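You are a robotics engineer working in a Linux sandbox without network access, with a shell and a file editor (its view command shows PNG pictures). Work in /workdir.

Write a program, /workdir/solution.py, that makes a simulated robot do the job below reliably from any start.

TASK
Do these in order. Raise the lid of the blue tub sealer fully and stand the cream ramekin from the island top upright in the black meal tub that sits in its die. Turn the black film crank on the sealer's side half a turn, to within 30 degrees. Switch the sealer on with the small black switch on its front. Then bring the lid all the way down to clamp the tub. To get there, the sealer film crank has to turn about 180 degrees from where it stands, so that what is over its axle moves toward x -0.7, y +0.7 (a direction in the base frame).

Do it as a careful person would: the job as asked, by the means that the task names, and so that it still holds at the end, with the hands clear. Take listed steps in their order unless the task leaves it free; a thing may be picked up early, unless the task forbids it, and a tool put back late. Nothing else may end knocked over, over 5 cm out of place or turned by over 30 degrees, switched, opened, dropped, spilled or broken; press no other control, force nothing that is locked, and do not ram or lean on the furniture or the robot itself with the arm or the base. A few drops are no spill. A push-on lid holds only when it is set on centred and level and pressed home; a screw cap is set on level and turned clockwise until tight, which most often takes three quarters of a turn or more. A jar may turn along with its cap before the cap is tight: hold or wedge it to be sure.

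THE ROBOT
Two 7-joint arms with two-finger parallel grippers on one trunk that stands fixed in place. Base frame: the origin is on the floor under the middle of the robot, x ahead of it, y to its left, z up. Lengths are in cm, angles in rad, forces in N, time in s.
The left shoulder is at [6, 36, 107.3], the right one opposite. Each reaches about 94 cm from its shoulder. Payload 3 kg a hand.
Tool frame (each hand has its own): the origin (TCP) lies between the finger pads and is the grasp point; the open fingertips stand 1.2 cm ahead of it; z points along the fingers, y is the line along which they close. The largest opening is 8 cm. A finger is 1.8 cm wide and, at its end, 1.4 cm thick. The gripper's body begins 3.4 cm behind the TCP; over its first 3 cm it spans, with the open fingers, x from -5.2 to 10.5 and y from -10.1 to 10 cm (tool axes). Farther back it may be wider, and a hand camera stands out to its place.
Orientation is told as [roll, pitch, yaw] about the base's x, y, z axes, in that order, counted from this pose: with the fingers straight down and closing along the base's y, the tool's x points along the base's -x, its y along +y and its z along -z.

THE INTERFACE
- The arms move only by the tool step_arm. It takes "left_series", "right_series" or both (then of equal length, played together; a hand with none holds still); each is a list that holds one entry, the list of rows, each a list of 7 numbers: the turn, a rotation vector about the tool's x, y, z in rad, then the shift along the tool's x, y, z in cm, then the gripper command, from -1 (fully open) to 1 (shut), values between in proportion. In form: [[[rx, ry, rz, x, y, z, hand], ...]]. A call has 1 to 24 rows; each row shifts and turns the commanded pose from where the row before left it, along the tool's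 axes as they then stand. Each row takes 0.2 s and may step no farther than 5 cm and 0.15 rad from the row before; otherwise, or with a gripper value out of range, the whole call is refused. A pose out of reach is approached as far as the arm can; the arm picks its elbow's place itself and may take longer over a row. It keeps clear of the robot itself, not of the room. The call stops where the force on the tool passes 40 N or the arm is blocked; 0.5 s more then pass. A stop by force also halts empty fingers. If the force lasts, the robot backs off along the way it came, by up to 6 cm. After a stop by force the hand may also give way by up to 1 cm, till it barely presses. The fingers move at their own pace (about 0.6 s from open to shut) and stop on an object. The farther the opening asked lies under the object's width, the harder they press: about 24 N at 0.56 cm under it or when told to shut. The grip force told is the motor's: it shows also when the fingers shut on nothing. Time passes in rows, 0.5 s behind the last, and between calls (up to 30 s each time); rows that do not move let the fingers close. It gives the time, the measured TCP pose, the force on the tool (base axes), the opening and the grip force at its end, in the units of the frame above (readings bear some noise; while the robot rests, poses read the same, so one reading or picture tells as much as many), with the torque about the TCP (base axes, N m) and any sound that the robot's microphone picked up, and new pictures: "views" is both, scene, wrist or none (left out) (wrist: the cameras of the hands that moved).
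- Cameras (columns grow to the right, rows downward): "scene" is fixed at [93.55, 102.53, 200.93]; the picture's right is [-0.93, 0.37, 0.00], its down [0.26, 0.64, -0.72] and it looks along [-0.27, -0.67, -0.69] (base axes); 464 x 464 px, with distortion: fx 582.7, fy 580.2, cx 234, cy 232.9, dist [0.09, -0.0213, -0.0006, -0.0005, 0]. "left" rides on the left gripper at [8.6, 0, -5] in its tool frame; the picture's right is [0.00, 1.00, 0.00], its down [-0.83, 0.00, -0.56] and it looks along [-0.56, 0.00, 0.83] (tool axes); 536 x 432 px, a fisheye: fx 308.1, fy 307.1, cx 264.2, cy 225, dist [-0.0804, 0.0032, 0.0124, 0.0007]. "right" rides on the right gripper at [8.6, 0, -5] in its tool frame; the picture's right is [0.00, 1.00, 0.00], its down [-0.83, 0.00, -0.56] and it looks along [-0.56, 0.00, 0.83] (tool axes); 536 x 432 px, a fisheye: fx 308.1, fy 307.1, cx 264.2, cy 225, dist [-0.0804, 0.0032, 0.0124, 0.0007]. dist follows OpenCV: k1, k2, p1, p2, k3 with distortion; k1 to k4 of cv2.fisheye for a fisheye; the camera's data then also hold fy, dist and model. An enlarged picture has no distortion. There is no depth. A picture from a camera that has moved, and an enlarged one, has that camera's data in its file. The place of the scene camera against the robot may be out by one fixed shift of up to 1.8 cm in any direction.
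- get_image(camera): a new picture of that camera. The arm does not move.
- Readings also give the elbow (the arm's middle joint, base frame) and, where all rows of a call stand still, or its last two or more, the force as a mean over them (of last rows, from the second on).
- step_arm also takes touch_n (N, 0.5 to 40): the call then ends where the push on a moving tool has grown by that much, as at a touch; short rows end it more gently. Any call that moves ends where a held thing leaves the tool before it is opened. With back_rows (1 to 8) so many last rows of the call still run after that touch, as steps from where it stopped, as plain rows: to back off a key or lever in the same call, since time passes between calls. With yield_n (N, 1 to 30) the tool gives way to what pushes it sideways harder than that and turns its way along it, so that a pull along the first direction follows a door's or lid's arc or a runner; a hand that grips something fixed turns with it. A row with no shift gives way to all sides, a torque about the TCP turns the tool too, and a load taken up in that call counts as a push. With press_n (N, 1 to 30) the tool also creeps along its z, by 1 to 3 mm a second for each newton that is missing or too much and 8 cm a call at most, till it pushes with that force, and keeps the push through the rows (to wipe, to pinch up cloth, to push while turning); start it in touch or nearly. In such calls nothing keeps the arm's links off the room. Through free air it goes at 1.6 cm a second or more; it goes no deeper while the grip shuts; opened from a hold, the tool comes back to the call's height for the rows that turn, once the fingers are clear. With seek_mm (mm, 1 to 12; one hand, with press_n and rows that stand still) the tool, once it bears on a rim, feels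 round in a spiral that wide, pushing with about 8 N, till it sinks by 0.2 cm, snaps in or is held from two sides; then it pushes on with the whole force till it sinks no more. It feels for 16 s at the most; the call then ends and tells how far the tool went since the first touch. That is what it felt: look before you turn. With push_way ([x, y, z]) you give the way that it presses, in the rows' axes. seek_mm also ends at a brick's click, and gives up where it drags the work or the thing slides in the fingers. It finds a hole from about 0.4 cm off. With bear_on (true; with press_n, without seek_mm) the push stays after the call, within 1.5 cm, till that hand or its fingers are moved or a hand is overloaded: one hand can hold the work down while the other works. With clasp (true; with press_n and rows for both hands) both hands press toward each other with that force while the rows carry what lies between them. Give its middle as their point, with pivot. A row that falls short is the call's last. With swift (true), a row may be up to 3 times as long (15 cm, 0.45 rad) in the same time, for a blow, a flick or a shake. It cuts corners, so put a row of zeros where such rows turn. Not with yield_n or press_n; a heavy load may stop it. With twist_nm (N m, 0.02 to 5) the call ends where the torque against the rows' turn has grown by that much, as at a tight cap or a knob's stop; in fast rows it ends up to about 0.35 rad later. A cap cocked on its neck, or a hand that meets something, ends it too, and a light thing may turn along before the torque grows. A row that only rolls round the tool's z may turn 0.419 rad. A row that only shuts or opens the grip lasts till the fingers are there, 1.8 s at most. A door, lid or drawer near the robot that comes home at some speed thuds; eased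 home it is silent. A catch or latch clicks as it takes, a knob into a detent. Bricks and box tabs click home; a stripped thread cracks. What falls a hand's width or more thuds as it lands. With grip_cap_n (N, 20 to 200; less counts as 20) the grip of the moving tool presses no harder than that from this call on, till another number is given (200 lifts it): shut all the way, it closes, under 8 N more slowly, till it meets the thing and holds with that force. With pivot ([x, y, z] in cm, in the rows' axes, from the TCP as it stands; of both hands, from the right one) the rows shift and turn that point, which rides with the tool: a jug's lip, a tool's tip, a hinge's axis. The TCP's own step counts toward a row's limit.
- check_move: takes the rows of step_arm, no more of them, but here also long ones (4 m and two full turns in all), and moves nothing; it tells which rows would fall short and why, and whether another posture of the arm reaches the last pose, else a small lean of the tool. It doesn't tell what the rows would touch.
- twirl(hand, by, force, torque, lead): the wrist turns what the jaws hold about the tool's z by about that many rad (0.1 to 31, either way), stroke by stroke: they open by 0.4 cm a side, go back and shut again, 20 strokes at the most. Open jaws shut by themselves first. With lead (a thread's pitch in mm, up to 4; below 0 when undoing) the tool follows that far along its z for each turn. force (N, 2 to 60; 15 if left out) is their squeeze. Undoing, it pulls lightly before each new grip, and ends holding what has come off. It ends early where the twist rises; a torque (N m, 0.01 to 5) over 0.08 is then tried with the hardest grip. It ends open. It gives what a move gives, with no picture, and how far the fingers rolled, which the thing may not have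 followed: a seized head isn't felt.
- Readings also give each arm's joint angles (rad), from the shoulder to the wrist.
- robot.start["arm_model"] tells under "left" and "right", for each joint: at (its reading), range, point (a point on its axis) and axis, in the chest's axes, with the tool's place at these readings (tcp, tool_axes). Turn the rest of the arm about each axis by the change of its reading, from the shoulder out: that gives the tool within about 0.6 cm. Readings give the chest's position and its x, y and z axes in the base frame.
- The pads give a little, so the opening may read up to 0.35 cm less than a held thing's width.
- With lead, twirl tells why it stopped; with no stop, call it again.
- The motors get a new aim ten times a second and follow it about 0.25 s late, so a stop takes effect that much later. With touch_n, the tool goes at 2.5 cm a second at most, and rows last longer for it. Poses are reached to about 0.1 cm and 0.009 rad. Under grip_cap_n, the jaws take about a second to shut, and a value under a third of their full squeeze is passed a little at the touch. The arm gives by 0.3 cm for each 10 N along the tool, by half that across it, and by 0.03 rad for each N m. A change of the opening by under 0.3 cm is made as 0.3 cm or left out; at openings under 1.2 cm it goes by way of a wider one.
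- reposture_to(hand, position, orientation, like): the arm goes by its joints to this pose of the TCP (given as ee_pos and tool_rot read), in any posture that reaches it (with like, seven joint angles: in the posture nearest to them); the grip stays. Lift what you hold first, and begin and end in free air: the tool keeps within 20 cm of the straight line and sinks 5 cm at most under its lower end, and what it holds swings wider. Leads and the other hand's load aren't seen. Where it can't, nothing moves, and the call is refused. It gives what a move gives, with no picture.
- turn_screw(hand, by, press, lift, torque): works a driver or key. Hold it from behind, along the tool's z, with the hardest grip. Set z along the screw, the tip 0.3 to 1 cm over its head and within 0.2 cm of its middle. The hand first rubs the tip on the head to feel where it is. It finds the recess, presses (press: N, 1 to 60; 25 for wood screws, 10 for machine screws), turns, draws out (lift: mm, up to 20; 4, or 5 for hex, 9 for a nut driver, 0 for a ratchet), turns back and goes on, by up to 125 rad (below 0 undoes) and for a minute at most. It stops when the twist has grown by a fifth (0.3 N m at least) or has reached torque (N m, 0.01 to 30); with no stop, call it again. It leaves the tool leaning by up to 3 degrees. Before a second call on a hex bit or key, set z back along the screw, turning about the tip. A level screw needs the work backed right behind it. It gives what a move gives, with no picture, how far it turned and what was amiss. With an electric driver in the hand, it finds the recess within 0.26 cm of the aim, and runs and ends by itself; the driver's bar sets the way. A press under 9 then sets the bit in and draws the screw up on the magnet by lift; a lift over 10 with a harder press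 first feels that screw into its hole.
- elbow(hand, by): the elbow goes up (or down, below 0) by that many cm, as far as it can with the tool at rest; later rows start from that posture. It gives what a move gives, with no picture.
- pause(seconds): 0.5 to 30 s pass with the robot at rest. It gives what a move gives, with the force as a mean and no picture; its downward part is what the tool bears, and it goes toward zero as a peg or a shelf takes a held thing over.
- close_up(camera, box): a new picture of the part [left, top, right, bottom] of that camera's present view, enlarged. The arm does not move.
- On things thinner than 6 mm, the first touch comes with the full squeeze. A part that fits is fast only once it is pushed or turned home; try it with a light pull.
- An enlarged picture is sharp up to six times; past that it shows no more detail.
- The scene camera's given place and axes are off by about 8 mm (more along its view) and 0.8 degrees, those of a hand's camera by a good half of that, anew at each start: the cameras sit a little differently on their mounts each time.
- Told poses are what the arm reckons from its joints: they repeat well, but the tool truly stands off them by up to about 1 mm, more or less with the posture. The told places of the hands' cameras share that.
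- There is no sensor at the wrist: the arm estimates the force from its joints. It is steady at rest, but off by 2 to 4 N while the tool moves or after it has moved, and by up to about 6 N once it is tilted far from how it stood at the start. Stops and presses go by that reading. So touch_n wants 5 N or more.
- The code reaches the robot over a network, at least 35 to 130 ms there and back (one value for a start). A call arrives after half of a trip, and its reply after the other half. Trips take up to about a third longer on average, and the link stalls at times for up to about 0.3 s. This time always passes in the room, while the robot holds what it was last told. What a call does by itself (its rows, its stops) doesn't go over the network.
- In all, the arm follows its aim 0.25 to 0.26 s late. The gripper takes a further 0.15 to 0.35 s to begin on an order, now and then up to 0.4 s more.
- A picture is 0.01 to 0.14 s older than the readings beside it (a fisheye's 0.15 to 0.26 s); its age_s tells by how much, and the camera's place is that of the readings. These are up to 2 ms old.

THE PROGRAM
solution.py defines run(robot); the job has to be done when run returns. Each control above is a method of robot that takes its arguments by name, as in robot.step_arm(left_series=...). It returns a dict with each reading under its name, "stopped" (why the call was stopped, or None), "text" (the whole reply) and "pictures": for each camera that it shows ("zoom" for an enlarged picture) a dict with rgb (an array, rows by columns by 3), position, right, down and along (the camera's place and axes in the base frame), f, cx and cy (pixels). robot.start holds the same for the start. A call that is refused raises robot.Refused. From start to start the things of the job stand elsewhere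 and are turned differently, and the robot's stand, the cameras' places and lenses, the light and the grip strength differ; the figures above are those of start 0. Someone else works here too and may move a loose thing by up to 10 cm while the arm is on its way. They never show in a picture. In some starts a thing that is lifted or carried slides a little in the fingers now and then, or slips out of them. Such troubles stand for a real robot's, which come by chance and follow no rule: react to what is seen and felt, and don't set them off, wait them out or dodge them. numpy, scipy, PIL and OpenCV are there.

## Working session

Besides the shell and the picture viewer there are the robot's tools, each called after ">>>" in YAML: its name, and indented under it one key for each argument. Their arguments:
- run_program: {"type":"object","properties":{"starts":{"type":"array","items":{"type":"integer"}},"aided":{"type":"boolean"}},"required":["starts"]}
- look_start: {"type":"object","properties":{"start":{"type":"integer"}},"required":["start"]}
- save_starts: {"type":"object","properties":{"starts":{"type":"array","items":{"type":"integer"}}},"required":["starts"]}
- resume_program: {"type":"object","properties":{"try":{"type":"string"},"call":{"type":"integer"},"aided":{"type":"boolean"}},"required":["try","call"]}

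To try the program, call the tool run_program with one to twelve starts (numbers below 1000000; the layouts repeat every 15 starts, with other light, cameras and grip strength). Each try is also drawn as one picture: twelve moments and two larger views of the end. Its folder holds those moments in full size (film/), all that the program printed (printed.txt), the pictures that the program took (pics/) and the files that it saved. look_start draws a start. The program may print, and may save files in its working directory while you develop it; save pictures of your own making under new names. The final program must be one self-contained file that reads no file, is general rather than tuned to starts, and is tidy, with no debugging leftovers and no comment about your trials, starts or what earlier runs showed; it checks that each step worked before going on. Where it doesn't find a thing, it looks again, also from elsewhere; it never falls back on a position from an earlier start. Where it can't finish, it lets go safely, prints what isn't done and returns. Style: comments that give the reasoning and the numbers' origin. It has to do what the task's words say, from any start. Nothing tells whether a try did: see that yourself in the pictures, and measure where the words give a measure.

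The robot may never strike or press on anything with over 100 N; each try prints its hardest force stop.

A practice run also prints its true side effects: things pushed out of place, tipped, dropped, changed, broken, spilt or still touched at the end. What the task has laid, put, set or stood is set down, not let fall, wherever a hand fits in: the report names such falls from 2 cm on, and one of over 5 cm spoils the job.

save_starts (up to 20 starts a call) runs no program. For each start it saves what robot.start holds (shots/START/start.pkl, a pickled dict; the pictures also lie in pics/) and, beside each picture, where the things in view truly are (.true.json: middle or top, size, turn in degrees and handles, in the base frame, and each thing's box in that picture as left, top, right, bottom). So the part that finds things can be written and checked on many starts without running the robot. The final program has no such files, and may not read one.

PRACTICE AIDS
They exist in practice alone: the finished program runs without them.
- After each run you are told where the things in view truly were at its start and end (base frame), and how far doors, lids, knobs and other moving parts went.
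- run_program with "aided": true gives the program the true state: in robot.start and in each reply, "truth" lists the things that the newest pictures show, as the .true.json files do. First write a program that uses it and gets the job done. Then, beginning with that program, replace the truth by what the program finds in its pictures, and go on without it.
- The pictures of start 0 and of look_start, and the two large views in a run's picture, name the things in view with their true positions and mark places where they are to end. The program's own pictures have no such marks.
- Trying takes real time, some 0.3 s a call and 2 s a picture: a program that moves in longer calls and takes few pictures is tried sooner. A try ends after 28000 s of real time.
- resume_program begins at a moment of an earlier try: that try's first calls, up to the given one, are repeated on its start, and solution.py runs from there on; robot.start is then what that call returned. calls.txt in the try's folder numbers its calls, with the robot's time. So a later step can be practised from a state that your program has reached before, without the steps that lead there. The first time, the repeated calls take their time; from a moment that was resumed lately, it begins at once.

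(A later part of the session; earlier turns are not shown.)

```bash
cd /workdir && cat dev/p1_base.py dev/p2_arm.py
```

```text
"""Load a tub sealer: lid up, ramekin in, film crank half a turn, switch on, lid clamped.

The sealer is bolted down, so it is located once, precisely, and its lid, crank and switch
are then worked along their known arcs.  For every move many grasps are tried on a model of
the arms and the room, and the one with the most room to spare is taken.  Every step is
checked by feel and in a picture before the next one begins.

Lengths are in cm and forces in N.  Joint angles are in rad, all other angles in degrees.
A pose is a 4 x 4 matrix.
"""
from collections import namedtuple
from contextlib import suppress
from functools import cache
from itertools import combinations

import cv2
import numpy as np
from scipy.ndimage import gaussian_filter, maximum_filter
from scipy.optimize import least_squares
from scipy.spatial.transform import Rotation


class Failure(Exception):
    """A step did not work; the text says why."""


class Miss(Failure):
    """An attempt did not work, but another one may."""


# --------------------------------------------------------------------------------------
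# Poses.  Every function broadcasts, so that many candidates are handled at once.
# --------------------------------------------------------------------------------------

X, Y, Z = 0, 1, 2


def shift(x, y, z):
    offset = np.stack(np.broadcast_arrays(x, y, z), -1)
    pose = np.tile(np.eye(4), offset.shape[:-1] + (1, 1))
    pose[..., :3, 3] = offset
    return pose


def spin(axis, degrees):
    angle = np.radians(degrees)
    pose = np.tile(np.eye(4), np.shape(angle) + (1, 1))
    i, j = (axis + 1) % 3, (axis + 2) % 3
    pose[..., i, i] = pose[..., j, j] = np.cos(angle)
    pose[..., j, i] = np.sin(angle)
    pose[..., i, j] = -np.sin(angle)
    return pose


def make_pose(position, axes):
    pose = shift(*position)
    pose[:3, :3] = axes
    return pose


def apply(pose, points):
    """Points (m, 3) given in the pose's frame, in the frame that the pose is given in."""
    return np.asarray(points) @ np.swapaxes(pose[..., :3, :3], -1, -2) + pose[..., None, :3, 3]


def place_of(pose):
    return pose[..., :3, 3]


def dot(a, b):
    return (a * b).sum(-1)


def length(vectors):
    return np.sqrt(dot(vectors, vectors))


def grid(*values):
    """Every combination of the values, as one flat array for each argument."""
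    return [axis.ravel().astype(float) for axis in np.meshgrid(*values, indexing="ij")]


def wrap(degrees):
    return (degrees + 180.0) % 360.0 - 180.0


def steps(first, last, longest):
    """Evenly spaced values from first to last, no farther apart than longest."""
    return np.linspace(first, last, max(1, int(np.ceil(abs(last - first) / longest))) + 1)


# --------------------------------------------------------------------------------------
# The things of the job, as measured in close-up pictures.
# Sealer frame: origin on the island top under the sealer's middle, x along the lid's hinge
# (the crank is on the -x side), y toward the front, z up.
# --------------------------------------------------------------------------------------

ISLAND_TOP = 88.0                   # base frame; a first guess that the close look refines
LABEL_MIDDLE = (0.0, 11.15, 1.45)   # the yellow label on the lid, lid frame
LABEL_HALF = np.array([5.45, 2.0])
LID_REST, LID_OPEN = 3.0, 85.0      # resting on the tub, and at its back stop; clamped is 0
LID_BAR = (0.0, 26.15, 0.2)         # middle of the handle's bar, lid frame
CRANK_GRIP = (-18.2, 0.0, 3.4)      # 1.1 cm from the end of the 5 cm long grip, crank frame
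SWITCH_THROW = 50.0                 # the lever points 25 degrees down when off, 25 up when on
# Switch frame.  The lever is 2.7 cm long; fingers here stay short of what may lie before its end.
SWITCH_HOLD = (0.0, 2.05, 0.0)
DISPLAY = shift(2.7, 15, 3.65) @ spin(X, -90)       # on the front, z outward
TUB_FLOOR = (0.0, 3.0, 6.9)         # middle of the tub's floor
TUB_RIM = 11.0                      # height of the tub's flange
RAMEKIN_RADIUS, RAMEKIN_HEIGHT, RAMEKIN_WALL = 4.3, 4.0, 0.35
RAMEKIN_TAPER = 8.0                 # its wall leans outward


def lid_frame(angle):
    return shift(0, -9.2, 13.5) @ spin(X, angle)


def crank_frame(angle):
    """Angles count in the asked sense: from the top over the front to the bottom."""
    return shift(0, -13.7, 9.0) @ spin(X, -angle)


def switch_frame(angle):
    return shift(10.0, 15.0, 3.6) @ spin(X, angle - SWITCH_THROW / 2)


# Solids as (lowest corner, highest corner) in the sealer frame.
FIXED_SOLIDS = {
    "island": ((-20.4, -21, -88), (150, 80, 0)),
    "housing": ((-13, -16.3, 0), (13, 15, 6)),
    "die": ((-13.1, -8, 6), (13.1, 11.8, 10.7)),
    "tub flange": ((-9.6, -4.1, 10), (9.6, 10.1, TUB_RIM)),
    "film roll": ((-13.1, -16.4, 6), (13.1, -8.2, 13)),
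    "switch": ((9.3, 15, 2), (10.7, 17.8, 5.2)),
    # Flat things (thermometer, cloth) may lie anywhere on the island top.
    "flat things": ((-20.4, 15, 0), (40, 80, 2.9)),
    # The island beyond the sealer is crowded, with things that get taller farther out.
    "low things": ((14.5, -21, 0), (40, 19, 4.2)),
    "printer": ((18, -21, 0), (40, 10, 12)),
    "socket": ((23, -24, 0), (40, -11, 28)),
    "tall things": ((31, -21, 0), (150, 80, 31)),
}
LID_SOLIDS = {      # lid frame
    "lid": ((-12.2, -0.3, -2.7), (12.2, 21.9, 1.3)),
    "lid bar": ((-6.6, 25.3, -0.7), (6.6, 27.1, 1.1)),
    "near leg": ((-6.6, 21.9, -0.7), (-4.9, 27.1, 1.1)),
    "far leg": ((4.9, 21.9, -0.7), (6.6, 27.1, 1.1)),
}
CRANK_SOLIDS = {    # crank frame
    "crank arm": ((-14.4, -1, -1.6), (-13, 1, 4.2)),
    "crank grip": ((-19.4, -0.9, 2.5), (-14.2, 0.9, 4.3)),
}
RAMEKIN_SOLIDS = {"ramekin": ((-20.4, 15, 0), (40, 80, RAMEKIN_HEIGHT))}     # wherever it is moved
UNKNOWN_ROOM = ((20, -200, 0), (200, 200, 120))     # base frame, until the sealer is found
ROBOT_SOLIDS = {    # base frame
    "platform": ((-25, -51, 0), (18, 51, 74)),
    "mast": ((-23, -4, 74), (-15, 4, 220)),
    "behind": ((-130, -200, 0), (-30, 200, 250)),           # never looked at, so kept out of
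}


# --------------------------------------------------------------------------------------
# The arms.  The link lengths are the distances between the joint points of arm_model.
# --------------------------------------------------------------------------------------

HANDS = ("left", "right")
OTHER = {"left": "right", "right": "left"}
SHOULDER = {"left": np.array([6, 36, 107.3]), "right": np.array([6, -36, 107.3])}
UPPER_ARM, FOREARM, ELBOW_OFFSET, WRIST_OFFSET, WRIST_TO_TCP = 31.6, 38.4, 8.25, 8.8, 20.7
# For each joint: quarter turns about x, then the offsets along x and z from the joint before.
LINKS = ((0, 0, 0), (-1, 0, 0), (1, 0, UPPER_ARM), (1, ELBOW_OFFSET, 0),
         (-1, -ELBOW_OFFSET, FOREARM), (1, 0, 0), (1, WRIST_OFFSET, WRIST_TO_TCP))
# A joint's angle in that chain is its reading times JOINT_SIGN plus JOINT_ZERO.
JOINT_SIGN = {"left": np.array([-1, 1, -1, -1, -1, -1, -1]),
              "right": np.array([1, 1, 1, -1, 1, -1, 1])}
JOINT_ZERO = np.array([0, 0, 0, 0, 0, np.pi, np.pi])
# The ranges of arm_model, but with joint 4 stopping short of the stretched arm (0.47).
JOINT_LOW = np.array([-2.86, -1.72, -2.86, 0.55, -2.86, -0.57, -3.64])
JOINT_HIGH = np.array([2.86, 1.72, 2.86, 3.03, 2.86, 3.12, 2.07])
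# Folded up over its own shoulder, fingers down, 55 cm over the island.
PARKED = np.array([0.0, -0.65, 0.0, 1.6, 0.0, 2.19, 0.0])

# Balls that cover the right arm's links, fitted to pictures: joint frame, x, y, z, radius.
ARM_BALLS = np.array([
    (0, 0, 0, -27, 8), (0, 0, 0, -15, 6), (0, 0, -7.5, 0, 5.6), (1, 0, 0, 7.5, 5.6),
    (1, 0, -8, 1, 6), (1, 0, -15, 0, 5.8), (2, 0, 0, -9, 6), (2, 4, 2.5, -4, 6.2),
    (2, 8.25, 5.6, 0, 5.8), (3, 0, 0, 5.6, 5.8), (3, -4.5, 4, 2.5, 6.2), (3, -8.25, 9, 0, 6),
    (4, 0, 0, -23, 5.8), (4, 0, 4.5, -18, 4.8), (4, 0, 7.5, -13, 3.8), (4, 0, 8.5, -7, 4),
    (4, 0, 8.3, 0, 5), (5, 0, 0, 0, 5.4), (5, 4.5, 0, 0, 5.2), (5, 8.8, 3.6, 0, 4.8),
    (5, 8.8, -1, 0, 4.8), (6, 0, 0, -13.5, 4.8), (6, 0, -6.5, -12.3, 3)])
FIXED_BALLS, UPPER_BALLS, WRIST_BALLS = 4, 8, 16    # where the list passes to the next part
BALL_FRAMES = ARM_BALLS[:, 0].astype(int)
# The left arm is the right one's mirror image; sideways is y or z by turns, frame by frame.
BALL_PLACES = {"right": ARM_BALLS[:, 1:4],
               "left": ARM_BALLS[:, 1:4] * np.array([(1, -1, 1), (1, 1, -1)])[BALL_FRAMES % 2]}
# Tool frame: x, y, z, radius.  The body, the block on its back, the plug (on one side or the
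# other), the camera's bracket and the camera.
HAND_BALLS = np.array(
    [(x, y, z, 1.2) for y in np.linspace(-9, 9, 10) for z in (-4.5, -6.8, -9.1) for x in (-0.9, 0.9)]
    + [(-4.3, y, z, 1.0) for y in (-1.3, 1.3) for z in (-4.3, -7.5)]
    + [(0, -8.8, -10.8, 1.5), (0, 8.8, -10.8, 1.5), (5.5, 0, -8.2, 1.3), (8.8, 0, -6.3, 2.2)])
FULL_OPENING = 8.0


def finger_balls(opening):
    return np.array([(0, side * (opening / 2 + y), z, radius) for side in (-1, 1)
                     for y, z, radius in ((0.7, 0.35, 0.95), (0.9, -1, 1.0), (1.6, -2.5, 1.2))])


def joint_frames(hand, joints):
    """The poses (..., 7, 4, 4) of the seven joint frames; the last one is the tool's."""
    angles = joints * JOINT_SIGN[hand] + JOINT_ZERO
    cos, sin = np.cos(angles), np.sin(angles)
    frames = np.zeros(angles.shape + (4, 4))
    frames[..., 3, 3] = 1
    (x, y, z), origin = np.eye(3), SHOULDER[hand]
    for i, (quarter, along_x, along_z) in enumerate(LINKS):
        if quarter:
            y, z = quarter * z, -quarter * y
        origin = origin + along_x * x + along_z * z
        c, s = cos[..., i, None], sin[..., i, None]
        x, y = c * x + s * y, c * y - s * x
        for column, vector in enumerate((x, y, z, origin)):
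            frames[..., i, :3, column] = vector
    return frames


def postures(hand, pose, last_joint):
    """The four postures (..., 4, 7) that reach a pose with joint 7 given; NaN where none does.

    Joint 7 fixes the wrist point.  The triangle of shoulder, elbow and wrist then gives
    joint 4 and the forearm's angle to the line from wrist to shoulder.  Two values of
    joint 6 give that angle, and for each the upper arm can be aimed in two ways.
    """
    a7 = (last_joint * JOINT_SIGN[hand][6] + JOINT_ZERO[6])[..., None]
    x6 = pose[..., :3, X] * np.cos(a7) - pose[..., :3, Y] * np.sin(a7)
    y6 = -pose[..., :3, Z]
    line = SHOULDER[hand] - (place_of(pose) + WRIST_TO_TCP * y6 - WRIST_OFFSET * x6)
    span = length(line)
    line = line / span[..., None]
    upper, upper_skew = np.hypot(UPPER_ARM, ELBOW_OFFSET), np.arctan2(ELBOW_OFFSET, UPPER_ARM)
    fore, fore_skew = np.hypot(FOREARM, ELBOW_OFFSET), np.arctan2(ELBOW_OFFSET, FOREARM)
    found = []
    with np.errstate(invalid="ignore", divide="ignore"):
        at_wrist = np.arccos((span**2 + fore**2 - upper**2) / (2 * span * fore)) + fore_skew
        at_elbow = np.arccos((upper**2 + fore**2 - span**2) / (2 * upper * fore))
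        a4 = at_elbow - np.pi - upper_skew - fore_skew
        sin4, cos4 = np.sin(a4)[..., None], np.cos(a4)[..., None]
        along_x, along_y = -dot(x6, line), -dot(y6, line)
        spread = np.arccos(np.cos(at_wrist) / np.hypot(along_x, along_y))
        for a6 in (np.arctan2(along_x, along_y) + side * spread for side in (1, -1)):
            sin6, cos6 = np.sin(a6)[..., None], np.cos(a6)[..., None]
            z5, x5 = sin6 * x6 + cos6 * y6, cos6 * x6 - sin6 * y6
            x4 = line - dot(line, z5)[..., None] * z5
            x4 /= length(x4)[..., None]
            a5 = np.arctan2(-dot(x5, np.cross(x4, z5)), dot(x5, x4))
            z3, x3 = sin4 * x4 + cos4 * z5, cos4 * x4 - sin4 * z5
            for side in (1, -1):
                a2 = side * np.arccos(z3[..., Z])
                a1 = np.arctan2(side * z3[..., Y], side * z3[..., X])
                outward = np.cos(a1) * x3[..., X] + np.sin(a1) * x3[..., Y]
                a3 = np.arctan2(np.cos(a1) * x3[..., Y] - np.sin(a1) * x3[..., X],
                                np.cos(a2) * outward - np.sin(a2) * x3[..., Z])
                found.append(np.stack(np.broadcast_arrays(a1, a2, a3, a4, a5, a6, a7[..., 0]), -1))
    joints = (np.stack(found, -2) - JOINT_ZERO) * JOINT_SIGN[hand]
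    middle = (JOINT_LOW + JOINT_HIGH) / 2
    return (joints - middle + np.pi) % (2 * np.pi) - np.pi + middle


def track(hand, joints, goals):
    """Where step_arm takes the joints (n, 7) for goals nearby: it moves them least."""
    for _ in range(2):
        frames = joint_frames(hand, joints)
        tool, axes = frames[:, -1], frames[:, :, :3, Z] * JOINT_SIGN[hand][:, None]
        levers = (place_of(tool)[:, None] - place_of(frames)) / 100
        rates = np.concatenate([np.cross(axes, levers), axes], -1)
        turn = np.cross(tool[:, :3, :3], goals[:, :3, :3], axis=1).sum(-1) / 2
        error = np.concatenate([(place_of(goals) - place_of(tool)) / 100, turn], -1)
        normal = np.swapaxes(rates, 1, 2) @ rates + 1e-7 * np.eye(6)
        joints = joints + (rates @ np.linalg.solve(normal, error[..., None]))[..., 0]
    return joints


def joint_margin(joints):
    """How far the joint nearest to its end is from it; below 0 for a posture that is none."""
    return np.nan_to_num(np.minimum(joints - JOINT_LOW, JOINT_HIGH - joints).min(-1), nan=-1.0)


def arm_centres(hand, frames):
    links = frames[..., BALL_FRAMES, :3, :]
    return (links[..., :3] @ BALL_PLACES[hand][..., None])[..., 0] + links[..., 3]


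def whole_arm_balls(hand, joints):
    """The balls (n, 4) of links, hand and fingers in the base frame."""
    frames = joint_frames(hand, joints)
    tool = np.vstack([HAND_BALLS, finger_balls(FULL_OPENING)])
    return np.vstack([np.c_[arm_centres(hand, frames), ARM_BALLS[:, 4]],
                      np.c_[apply(frames[-1], tool[:, :3]), tool[:, 3]]])
```

```bash
cd /workdir && cat dev/p3_plan.py
```

```text
# --------------------------------------------------------------------------------------
# Planning.  The robot does not keep clear of the room, so every move is checked here.
# --------------------------------------------------------------------------------------

# Gaps that count as ample for fingers, hand and arm: the first two cover the errors of
# locating; the arm also needs room because its elbow's place is only predicted.
AMPLE_GAPS = np.array([0.5, 1.5, 4.0])
LEAST_ROOM = 0.4            # the least share of those gaps that is accepted
TRAVEL_GAP = 4.0            # kept on the way from one job to the next
AMPLE_MARGIN, LEAST_MARGIN = 0.35, 0.1      # from the joints' ends
LONGEST_JOINT_STEP = 0.4    # between poses of a path; more means a singular posture is near

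Plan = namedtuple("Plan", "score hand choice path joints")


def solid(frame, corners, swell=0.0):
    """A box as (the pose that takes base points to its middle and axes, its half sizes)."""
    low, high = np.array(corners, float)
    return np.linalg.inv(frame @ shift(*(low + high) / 2)), (high - low) / 2 + swell


def gap_to_solids(centres, radii, solids):
    """The least gap between balls (..., m) and boxes; below 0 where they overlap."""
    points = centres.reshape(-1, 3).T.astype(np.float32)
    nearest = np.full(points.shape[1], np.inf, np.float32)
    for inverse, half in solids:
        inverse = inverse.astype(np.float32)
        outside = np.abs(inverse[:3, :3] @ points + inverse[:3, 3:])
        outside -= half.astype(np.float32)[:, None]
        nearest = np.minimum(nearest, (np.maximum(outside, 0) ** 2).sum(0))
    return (np.sqrt(nearest).reshape(centres.shape[:-1]) - radii).min(-1)


def gap_to_balls(centres, radii, others, other_radii):
    squares = (dot(centres, centres)[..., None] + dot(others, others)[..., None, :]
               - 2 * centres @ np.swapaxes(others, -1, -2))
    return (np.sqrt(np.maximum(squares, 0)) - radii[:, None] - other_radii).min((-1, -2))


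def tool_gaps(poses, solids, opening, touched=()):
    """The gaps (..., 2) of fingers and hand; the fingers may come close to what is touched."""
    fingers = finger_balls(opening)
    untouched = [box for name, box in solids.items() if name not in touched]
    return np.stack([gap_to_solids(apply(poses, fingers[:, :3]), fingers[:, 3], untouched),
                     gap_to_solids(apply(poses, HAND_BALLS[:, :3]), HAND_BALLS[:, 3],
                                   solids.values())], -1)


def arm_gap(hand, joints, solids, other_arm):
    """The arm's gap to the room, to the other arm and to its own upper part."""
    frames = joint_frames(hand, joints)
    centres, radii = arm_centres(hand, frames), ARM_BALLS[:, 4]
    corners = np.vstack([HAND_BALLS[::7], HAND_BALLS[-3:], finger_balls(FULL_OPENING)[::3]])
    centres = np.concatenate([centres, apply(frames[..., -1, :, :], corners[:, :3])], -2)
    radii = np.concatenate([radii, corners[:, 3] + 1.0])
    moving, upper, wrist = slice(FIXED_BALLS, None), slice(UPPER_BALLS), slice(WRIST_BALLS, None)
    links = slice(FIXED_BALLS, len(ARM_BALLS))
    return np.minimum.reduce([
        gap_to_solids(centres[..., links, :], radii[links], solids.values()),
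        gap_to_balls(centres[..., moving, :], radii[moving], other_arm[:, :3], other_arm[:, 3]),
        gap_to_balls(centres[..., wrist, :], radii[wrist], centres[..., upper, :], radii[upper])])


def plan_paths(hand, now, other_arm, paths, scenes, opening, touched, costs):
    """Rate the candidate paths (c, t, 4, 4) for one hand; gives the feasible ones, best first.

    scenes holds the solids for each of the t poses.  The arm travels to a path's first pose
    by its joints, so it may begin in any posture; from there it follows by step_arm.
    """
    longest = np.hypot(UPPER_ARM, ELBOW_OFFSET) + np.hypot(FOREARM, ELBOW_OFFSET) + WRIST_OFFSET
    wrists = place_of(paths) - WRIST_TO_TCP * paths[..., :3, Z]
    choice = np.flatnonzero((length(wrists - SHOULDER[hand]).max(1) < longest) & (costs < np.inf))
    room = np.full(len(paths), np.inf)
    for t, solids in enumerate(scenes):
        gaps = tool_gaps(paths[choice, t], solids, opening, touched)
        room[choice] = np.minimum(room[choice], (gaps / AMPLE_GAPS[:2]).min(-1))
        choice = choice[room[choice] > LEAST_ROOM]

    joints = postures(hand, paths[choice, :1], np.linspace(JOINT_LOW[6], JOINT_HIGH[6], 24)[1:-1])
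    usable = joint_margin(joints) > LEAST_MARGIN
    choice, joints = choice[np.nonzero(usable)[0]], joints[usable][:, None]
    for t in range(1, len(scenes)):
        ahead = track(hand, joints[:, -1], paths[choice, t])
        usable = ((joint_margin(ahead) > LEAST_MARGIN)
                  & (np.abs(ahead - joints[:, -1]).max(-1) < LONGEST_JOINT_STEP))
        choice, joints = choice[usable], np.concatenate([joints, ahead[:, None]], 1)[usable]

    # Room and joint margin count up to what is ample.  Among equals, the path wins that is
    # nearest to the present posture and takes the least joint motion.
    strides = np.abs(np.diff(joints, axis=1, prepend=joints[:, :1])).max(-1)
    cramp = np.maximum(1 - joint_margin(joints).min(1) / AMPLE_MARGIN, 0)
    score = (1 - 2 * cramp**2 - costs[choice] - 0.06 * length(joints[:, 0] - now)
             - 0.05 * strides.sum(1) - strides.max(1))
    room = np.minimum(room[choice], 1)
    plans = []
    order = np.argsort(-(score + 2 * room))
    for batch in np.array_split(order, len(order) // 300 + 1):
        for t, solids in enumerate(scenes):
            gap = arm_gap(hand, joints[batch, t], solids, other_arm)
            room[batch] = np.minimum(room[batch], gap / AMPLE_GAPS[2])
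            batch = batch[room[batch] > LEAST_ROOM]
        plans += [Plan(score[i] + 2 * room[i], hand, choice[i], paths[choice[i]], joints[i])
                  for i in batch]
        if sum(room[batch] == 1) > 20:      # the later batches cannot beat these
            break
    return sorted(plans, key=lambda plan: -plan.score)


def plan_route(hand, start, goal, solids, other_arm, opening):
    """Postures to pass on a clear way by the joints, the goal included; None if there is none.

    Where the straight way is blocked, two trees of postures grow from its ends until they
    meet; the way through them is then pulled tight.
    """
    def gaps(joints):
        tool = tool_gaps(joint_frames(hand, joints)[:, -1], solids, opening).min(-1)
        return np.minimum(tool, arm_gap(hand, joints, solids, other_arm))

    def between(first, last, stride):
        return np.linspace(first, last, int(length(last - first) / stride) + 2)

    def clear(way):
        # Near an end, the gap that the end itself has must do; it has to grow from there.
        needed = (end_gaps - 0.3 + 4 * length(way[:, None] - ends)).min(1)
        return gaps(way) > np.minimum(needed, TRAVEL_GAP)

    def grow(tree, target):
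        """Add a branch that goes toward the target while that is clear; tells if it got there."""
        branch = min(tree, key=lambda branch: length(branch[-1] - target))
        way = between(branch[-1], target, 0.04)
        free = np.argmin(np.append(clear(way), False))
        tree.append(branch + [target if free == len(way) else way[int(0.7 * free)]])
        return free == len(way)

    def tighten(route):
        marks = np.vstack([between(*leg, 0.2)[:-1] for leg in zip(route, route[1:])] + route[-1:])
        route = [marks[0]]
        while len(marks) > 1:
            farthest = next((i for i in range(len(marks) - 1, 1, -1)
                             if clear(between(marks[0], marks[i], 0.04)).all()), 1)
            marks = marks[farthest:]
            route.append(marks[0])
        return route

    ends = np.array([start, goal])
    end_gaps = gaps(ends)
    trees = [[start]], [[goal]]
    random = np.random.default_rng(0)
    for turn in range(1500):
        mine, other = trees[turn % 2], trees[1 - turn % 2]
        if grow(other, mine[-1][-1]):
            route = trees[0][-1] + trees[1][-1][-2::-1]
            return tighten(tighten(route[::-1])[::-1])[1:]
        # Targets lie about the straight way, drawn toward the folded posture, which is roomy.
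        target = start + np.clip(random.uniform(-0.5, 1.5), 0, 1) * (goal - start)
        target += random.uniform(0, 0.6) * (PARKED - target) * [0, 1, 0, 1, 0, 1, 0]
        target += random.uniform(0.05, 0.3 + turn / 1000) * random.normal(size=7)
        grow(other, np.clip(target, JOINT_LOW + LEAST_MARGIN, JOINT_HIGH - LEAST_MARGIN))
    return None
```

```bash
cd /workdir && cat dev/p4_vision.py dev/p5_body.py dev/p6_pilot.py
```

```text
# --------------------------------------------------------------------------------------
# Seeing.  Pictures are resampled onto the plane where a thing is looked for, so that all
# cameras are treated alike and sizes are known in cm.
# --------------------------------------------------------------------------------------

# The cameras' places as told: the spread of their errors in cm and in rad, for each axis.
CAMERA_SPREAD = {"scene": (1.0, 0.012), "left": (0.4, 0.007), "right": (0.4, 0.007)}
CAMERAS = tuple(CAMERA_SPREAD)
HAND_CAMERA = shift(8.6, 0, -5) @ spin(Y, -34) @ spin(Z, 90)        # tool frame


class View:
    """A picture with its camera's model.

    The correction makes up for the error of the camera's mount, the gains for its colour cast.
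    """

    def __init__(self, camera, picture, correction, gains):
        self.camera = camera
        self.rgb = (picture["rgb"] * gains).astype(np.float32)
        self.size = np.array(self.rgb.shape[1::-1])
        self.told = make_pose(picture["position"],
                              np.c_[picture["right"], picture["down"], picture["along"]])
        self.pose = self.told @ correction
        self.focal = np.array([picture["f"], picture.get("fy", picture["f"])])
        self.centre = np.array([picture["cx"], picture["cy"]])
        self.fisheye = picture.get("model") == "fisheye"
        k = picture.get("dist", np.zeros(5))
        # The tangential terms of the scene camera shift a point by under half a pixel.
        self.bend = [*k[3::-1], 1] if self.fisheye else [k[4], k[1], k[0], 1]

    def project(self, points):
        """The pixels of points in the base frame; NaN for those far outside of the view."""
        local = (points - place_of(self.pose)) @ self.pose[:3, :3]
        sideways = length(local[..., :2]) + 1e-9
        angle = np.arctan2(sideways, local[..., Z])
        angle = np.where(angle < 1.35, angle, np.nan)
        radius = angle if self.fisheye else np.tan(angle)
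        radius = radius * np.maximum(np.polyval(self.bend, radius**2), 0.8)
        return self.centre + self.focal * local[..., :2] * (radius / sideways)[..., None]

    def rays(self, pixels):
        """The directions of pixels, camera frame."""
        flat = (pixels - self.centre) / self.focal
        bent = radius = length(flat) + 1e-9
        for _ in range(8):
            radius = bent / np.polyval(self.bend, radius**2)
        angle = radius if self.fisheye else np.arctan(radius)
        return np.concatenate([flat * (np.sin(angle) / bent)[..., None], np.cos(angle)[..., None]], -1)

    def colours(self, points):
        """The colours (rows, columns, 3) at points (rows, columns, 3); NaN outside of the view."""
        pixels = np.nan_to_num(self.project(points), nan=-9).astype(np.float32)
        return cv2.remap(self.rgb, np.clip(pixels, -9, 9999), None, cv2.INTER_LINEAR,
                         borderValue=(np.nan,) * 3)

    def flatten(self, plane, half_x, half_y, cell):
        """The picture on a frame's x-y plane, and the place (x, y) in it of every cell."""
        x, y = np.meshgrid(np.arange(-half_x, half_x, cell), np.arange(-half_y, half_y, cell))
        return self.colours(apply(plane, np.stack([x, y, 0 * x], -1))), np.stack([x, y], -1)


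def grey_gains(picture):
    """Gains that make the bulk of a picture of the room (floor tiles and steel) neutral."""
    bulk = np.median(picture["rgb"].reshape(-1, 3), axis=0) + 5.0
    return bulk.mean() / bulk


def yellowness(rgb):
    """0.15 to 0.3 for the label, near 0 for steel and floor."""
    return (np.minimum(rgb[..., 0], rgb[..., 1]) - rgb[..., 2]) / (rgb.sum(-1) + 30)


def blueness(rgb):
    """+1 for the sealer's paint, whose blue outweighs its red by 0.1 to 0.2, and -1 for grey."""
    return np.clip(((rgb[..., 2] - rgb[..., 0]) / (rgb.sum(-1) + 30) - 0.07) / 0.04, -1, 1)


def painted_parts(lid, crank):
    """What a camera sees of the sealer, as (frame, box, +1 if it is blue and -1 if not)."""
    fixed, lid, crank = np.eye(4), lid_frame(lid), crank_frame(crank)
    return [(fixed, FIXED_SOLIDS["housing"], 1), (fixed, FIXED_SOLIDS["die"], -1),
            (fixed, ((-13, -16.3, 6), (-12, -8.2, 13)), 1),                 # the two cheeks
            (fixed, ((12, -16.3, 6), (13, -8.2, 13)), 1),
            (fixed, ((-12, -15.5, 7.2), (12, -11.9, 10.8)), -1),            # the film
            (lid, ((-12, 0.4, -1.4), (12, 21.7, 1.1)), 1),
            (lid, ((-11, 1.5, -2.5), (11, 21, -1.4)), -1),                  # the hot plate
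            (lid, ((-6.3, 25.3, -0.6), (6.3, 27, 1.0)), -1),                # the handle's bar
            (crank, ((-14.2, -0.7, -1.6), (-13.2, 0.7, 3.8)), -1),          # the crank's arm
            (crank, ((-19.3, -0.8, 2.6), (-14.2, 0.8, 4.2)), -1)]           # and its grip


def paint_match(view, guesses):
    """How well the blue in a picture fits each guess (sealer frame, lid angle, crank angle).

    Rays are cast at the sealer's boxes; the score is the share of the picture that is blue
    where the guess says so, less the share that is not.
    """
    pixels = np.stack(np.meshgrid(*(np.arange(2, size, 4) for size in view.size)), -1).reshape(-1, 2)
    rgb = cv2.blur(view.rgb, (3, 3))[pixels[:, 1], pixels[:, 0]]
    seen, excess = blueness(rgb), rgb[:, 2] - rgb[:, 0]
    if seen.max() == 1:     # black parts mirror the paint's hue, but at under a third of its strength
        seen[excess < 0.35 * np.median(excess[seen == 1])] = -1
    rays = view.rays(pixels)
    scores = []
    for sealer, lid, crank in guesses:
        nearest, blue = np.full(len(rays), np.inf), np.zeros(len(rays), bool)
        for frame, box, paint in painted_parts(lid, crank):
            camera = np.linalg.inv(sealer @ frame) @ view.pose
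            ways = camera[:3, :3] @ rays.T + 1e-12
            sides = (np.array(box) - place_of(camera))[..., None] / ways
            enter, leave = sides.min(0).max(0), sides.max(0).min(0)
            hit = (enter < leave) & (enter > 0) & (enter < nearest)
            nearest[hit], blue[hit] = enter[hit], paint > 0
        scores.append(np.mean(seen * blue))
    return np.array(scores)


def label_frame(sealer):
    return sealer @ lid_frame(LID_REST) @ shift(*LABEL_MIDDLE)


def find_label(view, plane, reach, cell):
    """The frame of the yellow label within reach of a plane's origin, or None.

    The label's size and the blue around it tell it from other yellow things.  The frame may
    be turned by half a turn; of the two, it is the one nearer to the plane's own x.
    """
    rgb, places = view.flatten(plane, reach, reach, cell)
    yellow = (yellowness(rgb) > 0.09).astype(np.uint8)
    for outline in cv2.findContours(yellow, cv2.RETR_EXTERNAL, cv2.CHAIN_APPROX_SIMPLE)[0]:
        middle, sides, angle = cv2.minAreaRect(outline)
        if np.any(np.abs(np.sort(sides)[::-1] * cell - 2 * LABEL_HALF) > (1.8, 1.2)):
            continue
        angle = (angle + 90 * (sides[0] < sides[1]) + 90) % 180 - 90
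        label = plane @ shift(*(places[0, 0] + cell * np.array(middle)), 0) @ spin(Z, angle)
        around, spots = view.flatten(label, 8, 5, 0.5)
        if np.mean(blueness(around)[np.any(np.abs(spots) > LABEL_HALF + 1, -1)] > 0) > 0.6:
            return label
    return None


def find_sealer(views):
    """The sealer's frame to about 2 cm from pictures of the whole place, or None."""
    level = shift(50, 0, ISLAND_TOP + place_of(label_frame(np.eye(4)))[Z])
    labels = [find_label(view, level, 110, 0.25) for view in views]
    ahead = shift(0, -place_of(label_frame(np.eye(4)))[Y], ISLAND_TOP - level[Z, 3])
    guesses = [(label @ spin(Z, turn) @ ahead, LID_REST, 0)
               for label in labels if label is not None for turn in (0, 180)]
    if not guesses:
        return None
    return guesses[np.argmax(sum(paint_match(view, guesses) for view in views))][0]


def label_edges(view, sealer):
    """Rays (4, n, 3) to points on the label's edges at -x, +x, -y and +y, or None."""
    label = find_label(view, label_frame(sealer), 11, 0.05)
    if label is None:
        return None
    across = np.linspace(-0.4, 0.4, 81)
    rays = []
    for axis, side in ((X, -1), (X, 1), (Y, -1), (Y, 1)):
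        points = np.zeros((12, len(across), 3))
        points[..., axis] = side * (LABEL_HALF[axis] + across)
        points[..., 1 - axis] = np.linspace(-0.85, 0.85, 12)[:, None] * LABEL_HALF[1 - axis]
        rgb = view.colours(apply(label, points))
        drop = -gaussian_filter(rgb[..., 0] - rgb[..., 2], (0, 3), order=(0, 1), mode="nearest")
        if not np.all(drop.max(1) > 0):
            return None
        weight = np.maximum(drop - drop.max(1, keepdims=True) / 2, 0)
        edge = (weight[..., None] * points).sum(1) / weight.sum(1)[:, None]
        rays.append(view.rays(view.project(apply(label, edge))))
    return np.array(rays)


def small_pose(values):
    return make_pose(values[:3], Rotation.from_rotvec(values[3:]).as_matrix())


def fit_sealer(sealer, sightings):
    """The sealer's frame and the cameras' corrections that fit all (view, edge rays) best.

    A mount's error turns with the hand while the label stays, so views from several sides
    tell the two apart.  Also gives the misfit of each view, in cm.
    """
    cameras = sorted({view.camera for view, _ in sightings})
    # The sealer stands level; its height is held only loosely to that of the island.
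    spreads = np.concatenate([[5, 5, 1, 0.2]] + [np.repeat(CAMERA_SPREAD[c], 3) for c in cameras])
    wanted = np.outer(LABEL_HALF, (-1, 1)).reshape(4, 1)

    def unpack(values):
        values = values * spreads
        corrections = dict(zip(cameras, map(small_pose, values[4:].reshape(-1, 6))))
        return sealer @ small_pose(np.insert(values[:4], 3, (0, 0))), corrections

    def misfits(values):
        frame, corrections = unpack(values)
        for view, rays in sightings:
            camera = np.linalg.inv(label_frame(frame)) @ view.told @ corrections[view.camera]
            ways = rays @ camera[:3, :3].T
            points = place_of(camera) - ways * (camera[Z, 3] / ways[..., Z:])
            yield np.vstack([points[:2, :, X], points[2:, :, Y]]) - wanted

    def residuals(values):
        # The arm's error of up to 1 mm is common to the 12 points of an edge.
        return np.concatenate([values] + [misfit.ravel() / 0.12 for misfit in misfits(values)])

    values = least_squares(residuals, np.zeros(len(spreads))).x
    return *unpack(values), [np.sqrt(np.mean(misfit**2)) for misfit in misfits(values)]


def find_rims(view, plane, half_x, half_y, cell):
    """Where the ramekin's rim may lie on a plane: (score, middle in the base frame), best first.

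    The score is the share of the rim's circle along which edges run with it, less the share
    along which they run across.  It ignores whether the rim is lighter or darker than its
    ground, because on the shiny steel it may be either.
    """
    rgb, places = view.flatten(plane, half_x + RAMEKIN_RADIUS, half_y + RAMEKIN_RADIUS, cell)
    shade = np.log(rgb.mean(-1) + 20)
    slope = np.nan_to_num(gaussian_filter(shade, 0.8, order=(0, 1))
                          + 1j * gaussian_filter(shade, 0.8, order=(1, 0)))
    # Doubling the angle drops the edge's sign; changes under 2 % for each cell are grain.
    edges = slope**2 / (np.abs(slope) ** 2 + 0.02**2)
    reach = int(RAMEKIN_RADIUS / cell) + 3
    y, x = np.mgrid[-reach:reach + 1, -reach:reach + 1] * cell
    ring = np.exp(-0.5 * ((np.hypot(x, y) - RAMEKIN_RADIUS + RAMEKIN_WALL / 2) / 0.15) ** 2)
    ring = ring / ring.sum() * np.exp(2j * np.arctan2(y, x))
    score = sum(cv2.filter2D(part(edges).astype(np.float32), -1, part(ring).copy(),
                             borderType=cv2.BORDER_CONSTANT) for part in (np.real, np.imag))
    peaks = ((score == maximum_filter(score, int(3 / cell))) & (score > 0.15)
             & np.all(np.abs(places) <= (half_x, half_y), -1))
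    middles = apply(plane, np.c_[places[peaks], np.zeros(peaks.sum())])
    return sorted(zip(score[peaks], middles), key=lambda peak: -peak[0])


# --------------------------------------------------------------------------------------
# The robot's controls, in terms of poses.
# --------------------------------------------------------------------------------------

FINGERS_DOWN = spin(Y, 180)     # the pose that the told orientations count from
ROWS_PER_CALL = 24
LIGHT, FIRM = 20, 200           # the ends of the range of grip_cap_n


def roll_pitch_yaw(pose):
    """A tool pose's orientation as it is told; this order stays exact at a pitch of 90 degrees."""
    axes = pose @ FINGERS_DOWN
    yaw = np.arctan2(axes[Y, X], axes[X, X])
    axes = spin(Z, -np.degrees(yaw)) @ axes
    return [np.arctan2(-axes[Y, Z], axes[Y, Y]), np.arctan2(-axes[Z, X], axes[X, X]), yaw]


def turn_between(first, last):
    """The rotation vector that turns one pose into another, in the axes of the first."""
    return Rotation.from_matrix(first[:3, :3].T @ last[..., :3, :3]).as_rotvec()


class Body:
    def __init__(self, robot):
        self.robot = robot
        self.readings = dict(robot.start)
        self.clicks = 0                                         # heard so far
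        # What was last asked for.  Rows count from that pose; under load the tool lags it.
        self.opening = dict.fromkeys(HANDS, FULL_OPENING)
        self.aim = {hand: self.tool(hand) for hand in HANDS}

    def call(self, control, **arguments):
        reply = getattr(self.robot, control)(**arguments)
        self.readings.update(reply)
        self.clicks += sum("heard" in line and "click" in line for line in reply["text"].splitlines())
        return reply

    def tool(self, hand):
        axes = Rotation.from_euler("xyz", self.readings[hand + "_tool_rot"]).as_matrix()
        return make_pose(self.readings[hand + "_ee_pos"], axes) @ FINGERS_DOWN

    def joints(self, hand):
        return np.array(self.readings[hand + "_joint angles"])

    def force(self, hand):
        return np.array(self.readings[hand + "_ft_force"])

    def width(self, hand):
        return self.readings[hand + "_grip_width"]

    def row(self, hand, turn=(0, 0, 0), offset=(0, 0, 0)):
        return [float(value) for value in (*turn, *offset, 1 - 2 * self.opening[hand] / FULL_OPENING)]

    def rows(self, hand, poses, pace, turn_pace):
        """Rows through the poses, each at most pace cm and turn_pace rad long."""
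        rows = []
        for here, goal in zip([self.aim[hand], *poses], poses):
            turn, offset = turn_between(here, goal), place_of(goal) - place_of(here)
            count = int(max(length(offset) / pace, length(turn) / turn_pace)) + 1
            axes = here[:3, :3]
            for _ in range(count):
                rows.append(self.row(hand, turn / count, axes.T @ offset / count))
                axes = axes @ Rotation.from_rotvec(turn / count).as_matrix()
        return rows

    def step(self, hand, rows, **options):
        """Play the rows; gives why they were stopped, or None."""
        for first in range(0, len(rows), ROWS_PER_CALL):
            series = {hand + "_series": [rows[first:first + ROWS_PER_CALL]]}
            stopped = self.call("step_arm", views="none", **series, **options)["stopped"]
            if stopped:
                self.aim[hand] = self.tool(hand)
                return stopped
        return None

    def follow(self, hand, poses, pace=2.5, **options):
        """Move through the poses; gives why the move was stopped, or None."""
        # A row may be 5 cm and 0.15 rad long; shorter ones keep a grip calm.
        rows = self.rows(hand, poses, pace, 0.1)
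        self.aim[hand] = poses[-1]
        return self.step(hand, rows, **options)

    def can_follow(self, hand, poses):
        """Whether the robot itself finds the poses within reach from the present posture."""
        some = np.linspace(0, len(poses) - 1, min(len(poses), ROWS_PER_CALL)).astype(int)
        rows = self.rows(hand, poses[some], np.inf, np.inf)
        return "short" not in self.call("check_move", **{hand + "_series": [rows]})["text"]

    def grip(self, hand, *openings, squeeze=FIRM):
        """Drive the fingers through the openings, 0 to hold; gives why they were stopped."""
        rows = []
        for opening in openings:
            if opening != self.opening[hand]:
                self.opening[hand] = opening
                rows.append(self.row(hand))
        return self.step(hand, rows, grip_cap_n=squeeze)

    def travel(self, hand, route):
        """Go by the joints through the postures; tells whether the last one was reached."""
        for goal in route:
            start = self.joints(hand)
            # Short legs hold the arm to the straight way in joint space that was checked.
            legs = int(np.abs(goal - start).max() / 0.8) + 1
            for joints in np.linspace(start, goal, legs + 1)[1:]:
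                pose = joint_frames(hand, joints)[-1]
                try:
                    reply = self.call("reposture_to", hand=hand, position=place_of(pose).tolist(),
                                      orientation=roll_pitch_yaw(pose), like=joints.tolist())
                except self.robot.Refused:
                    return False
                self.aim[hand] = self.tool(hand)
                if reply["stopped"] or np.abs(self.joints(hand) - joints).max() > 0.25:
                    return False
        return True

    def picture(self, camera):
        return self.call("get_image", camera=camera)["pictures"][camera]


# --------------------------------------------------------------------------------------
# The pilot keeps what is known of the room, takes the arms safely through it and looks.
# --------------------------------------------------------------------------------------


class Pilot:
    def __init__(self, body):
        self.body = body
        self.sealer = None          # its frame in the base frame
        self.doubt = 3.0            # how far that frame may be off
        self.angles = {"lid": LID_REST, "crank": 0.0, "switch": 0.0}
        self.loaded = False         # whether the ramekin has left the island
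        self.shunned = []           # plans that have gone wrong
        self.first_pictures = body.readings["pictures"]
        self.gains = {camera: grey_gains(picture) for camera, picture in self.first_pictures.items()}
        self.corrections = dict.fromkeys(CAMERAS, np.eye(4))

    def solids(self, **angles):
        """The room as it is now, or as it will be with the parts at the given angles."""
        solids = {name: solid(np.eye(4), box) for name, box in ROBOT_SOLIDS.items()}
        if self.sealer is None:
            return {**solids, "unknown": solid(np.eye(4), UNKNOWN_ROOM)}
        angles = {**self.angles, **angles}
        groups = [(np.eye(4), FIXED_SOLIDS), (np.eye(4), {} if self.loaded else RAMEKIN_SOLIDS),
                  (lid_frame(angles["lid"]), LID_SOLIDS), (crank_frame(angles["crank"]), CRANK_SOLIDS)]
        return {**solids, **{name: solid(self.sealer @ frame, box, self.doubt)
                             for frame, boxes in groups for name, box in boxes.items()}}

    def parking(self, hand):
        """The folded posture, turned so that the hand keeps away from sealer and other arm."""
        options = np.tile(PARKED, (7, 1))
        options[:, 0] = np.linspace(-0.9, 0.9, 7)
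        places = place_of(joint_frames(hand, options)[:, -1])
        away = 2 * length(places - place_of(self.sealer)) + length(places - SHOULDER[OTHER[hand]])
        return options[np.argmax(away)]

    def travel(self, hand, goal):
        """Go to a posture on a clear way; tells whether it was reached."""
        for _ in range(3):
            other = whole_arm_balls(OTHER[hand], self.body.joints(OTHER[hand]))
            route = plan_route(hand, self.body.joints(hand), goal, self.solids(), other,
                               self.body.opening[hand])
            if route is None:
                return False
            if self.body.travel(hand, route):
                return True
        return False

    def park(self, hand):
        goal = self.parking(hand)
        return np.abs(self.body.joints(hand) - goal).max() < 0.15 or self.travel(hand, goal)

    def plan(self, paths, scenes, opening, touched, costs, hands=HANDS):
        """The plans for either arm to follow one of the paths while the other is parked."""
        plans = []
        for hand in hands:
            other = whole_arm_balls(OTHER[hand], self.parking(OTHER[hand]))
            plans += plan_paths(hand, self.body.joints(hand), other, paths, scenes, opening,
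                                touched, costs)
        return sorted(plans, key=lambda plan: -plan.score)

    def shun(self, plan):
        self.shunned.append(plan)

    def is_shunned(self, plan):
        return any(plan.hand == bad.hand and np.abs(plan.joints[0] - bad.joints[0]).max() < 0.3
                   for bad in self.shunned)

    def begin(self, plans, opening):
        """Go to the start of the best plan that the robot itself agrees with; gives that plan."""
        for _ in range(5 if plans else 0):
            plan = next((plan for plan in plans if not self.is_shunned(plan)), plans[0])
            if (self.park(OTHER[plan.hand]) and self.travel(plan.hand, plan.joints[0])
                    and self.body.can_follow(plan.hand, plan.path)):
                self.body.grip(plan.hand, opening)
                return plan
            self.shun(plan)
        raise Miss("found no clear way for either arm")

    def view(self, camera, picture=None):
        return View(camera, picture or self.body.picture(camera), self.corrections[camera],
                    self.gains[camera])

    def look(self, target, distance, tilts, unlike=(), hands=HANDS):
        """A hand's view of a frame's origin, from a side that is tilted from the frame's z.

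        It differs from the views in unlike as much as it can, in direction and in roll.
        """
        side, tilt, roll = grid(range(0, 360, 45), tilts, range(0, 360, 30))
        # The fingers hide the picture's foot, so the target is put 14 degrees over its middle.
        cameras = (target @ spin(Z, side) @ spin(Y, tilt) @ shift(0, 0, distance) @ spin(Z, roll)
                   @ spin(X, 180 - 14))
        poses = cameras @ np.linalg.inv(HAND_CAMERA)
        costs = tilt / 200
        for view in unlike:
            turned = length(turn_between(view.told, cameras))
            moved = length(place_of(cameras) - place_of(view.told)) / distance
            costs = costs + np.exp(-turned**2 / 3) + np.exp(-moved**2 / 0.3)
        plans = self.plan(poses[:, None], [self.solids()], FULL_OPENING, (), costs, hands)
        return self.view(self.begin(plans, FULL_OPENING).hand)
```

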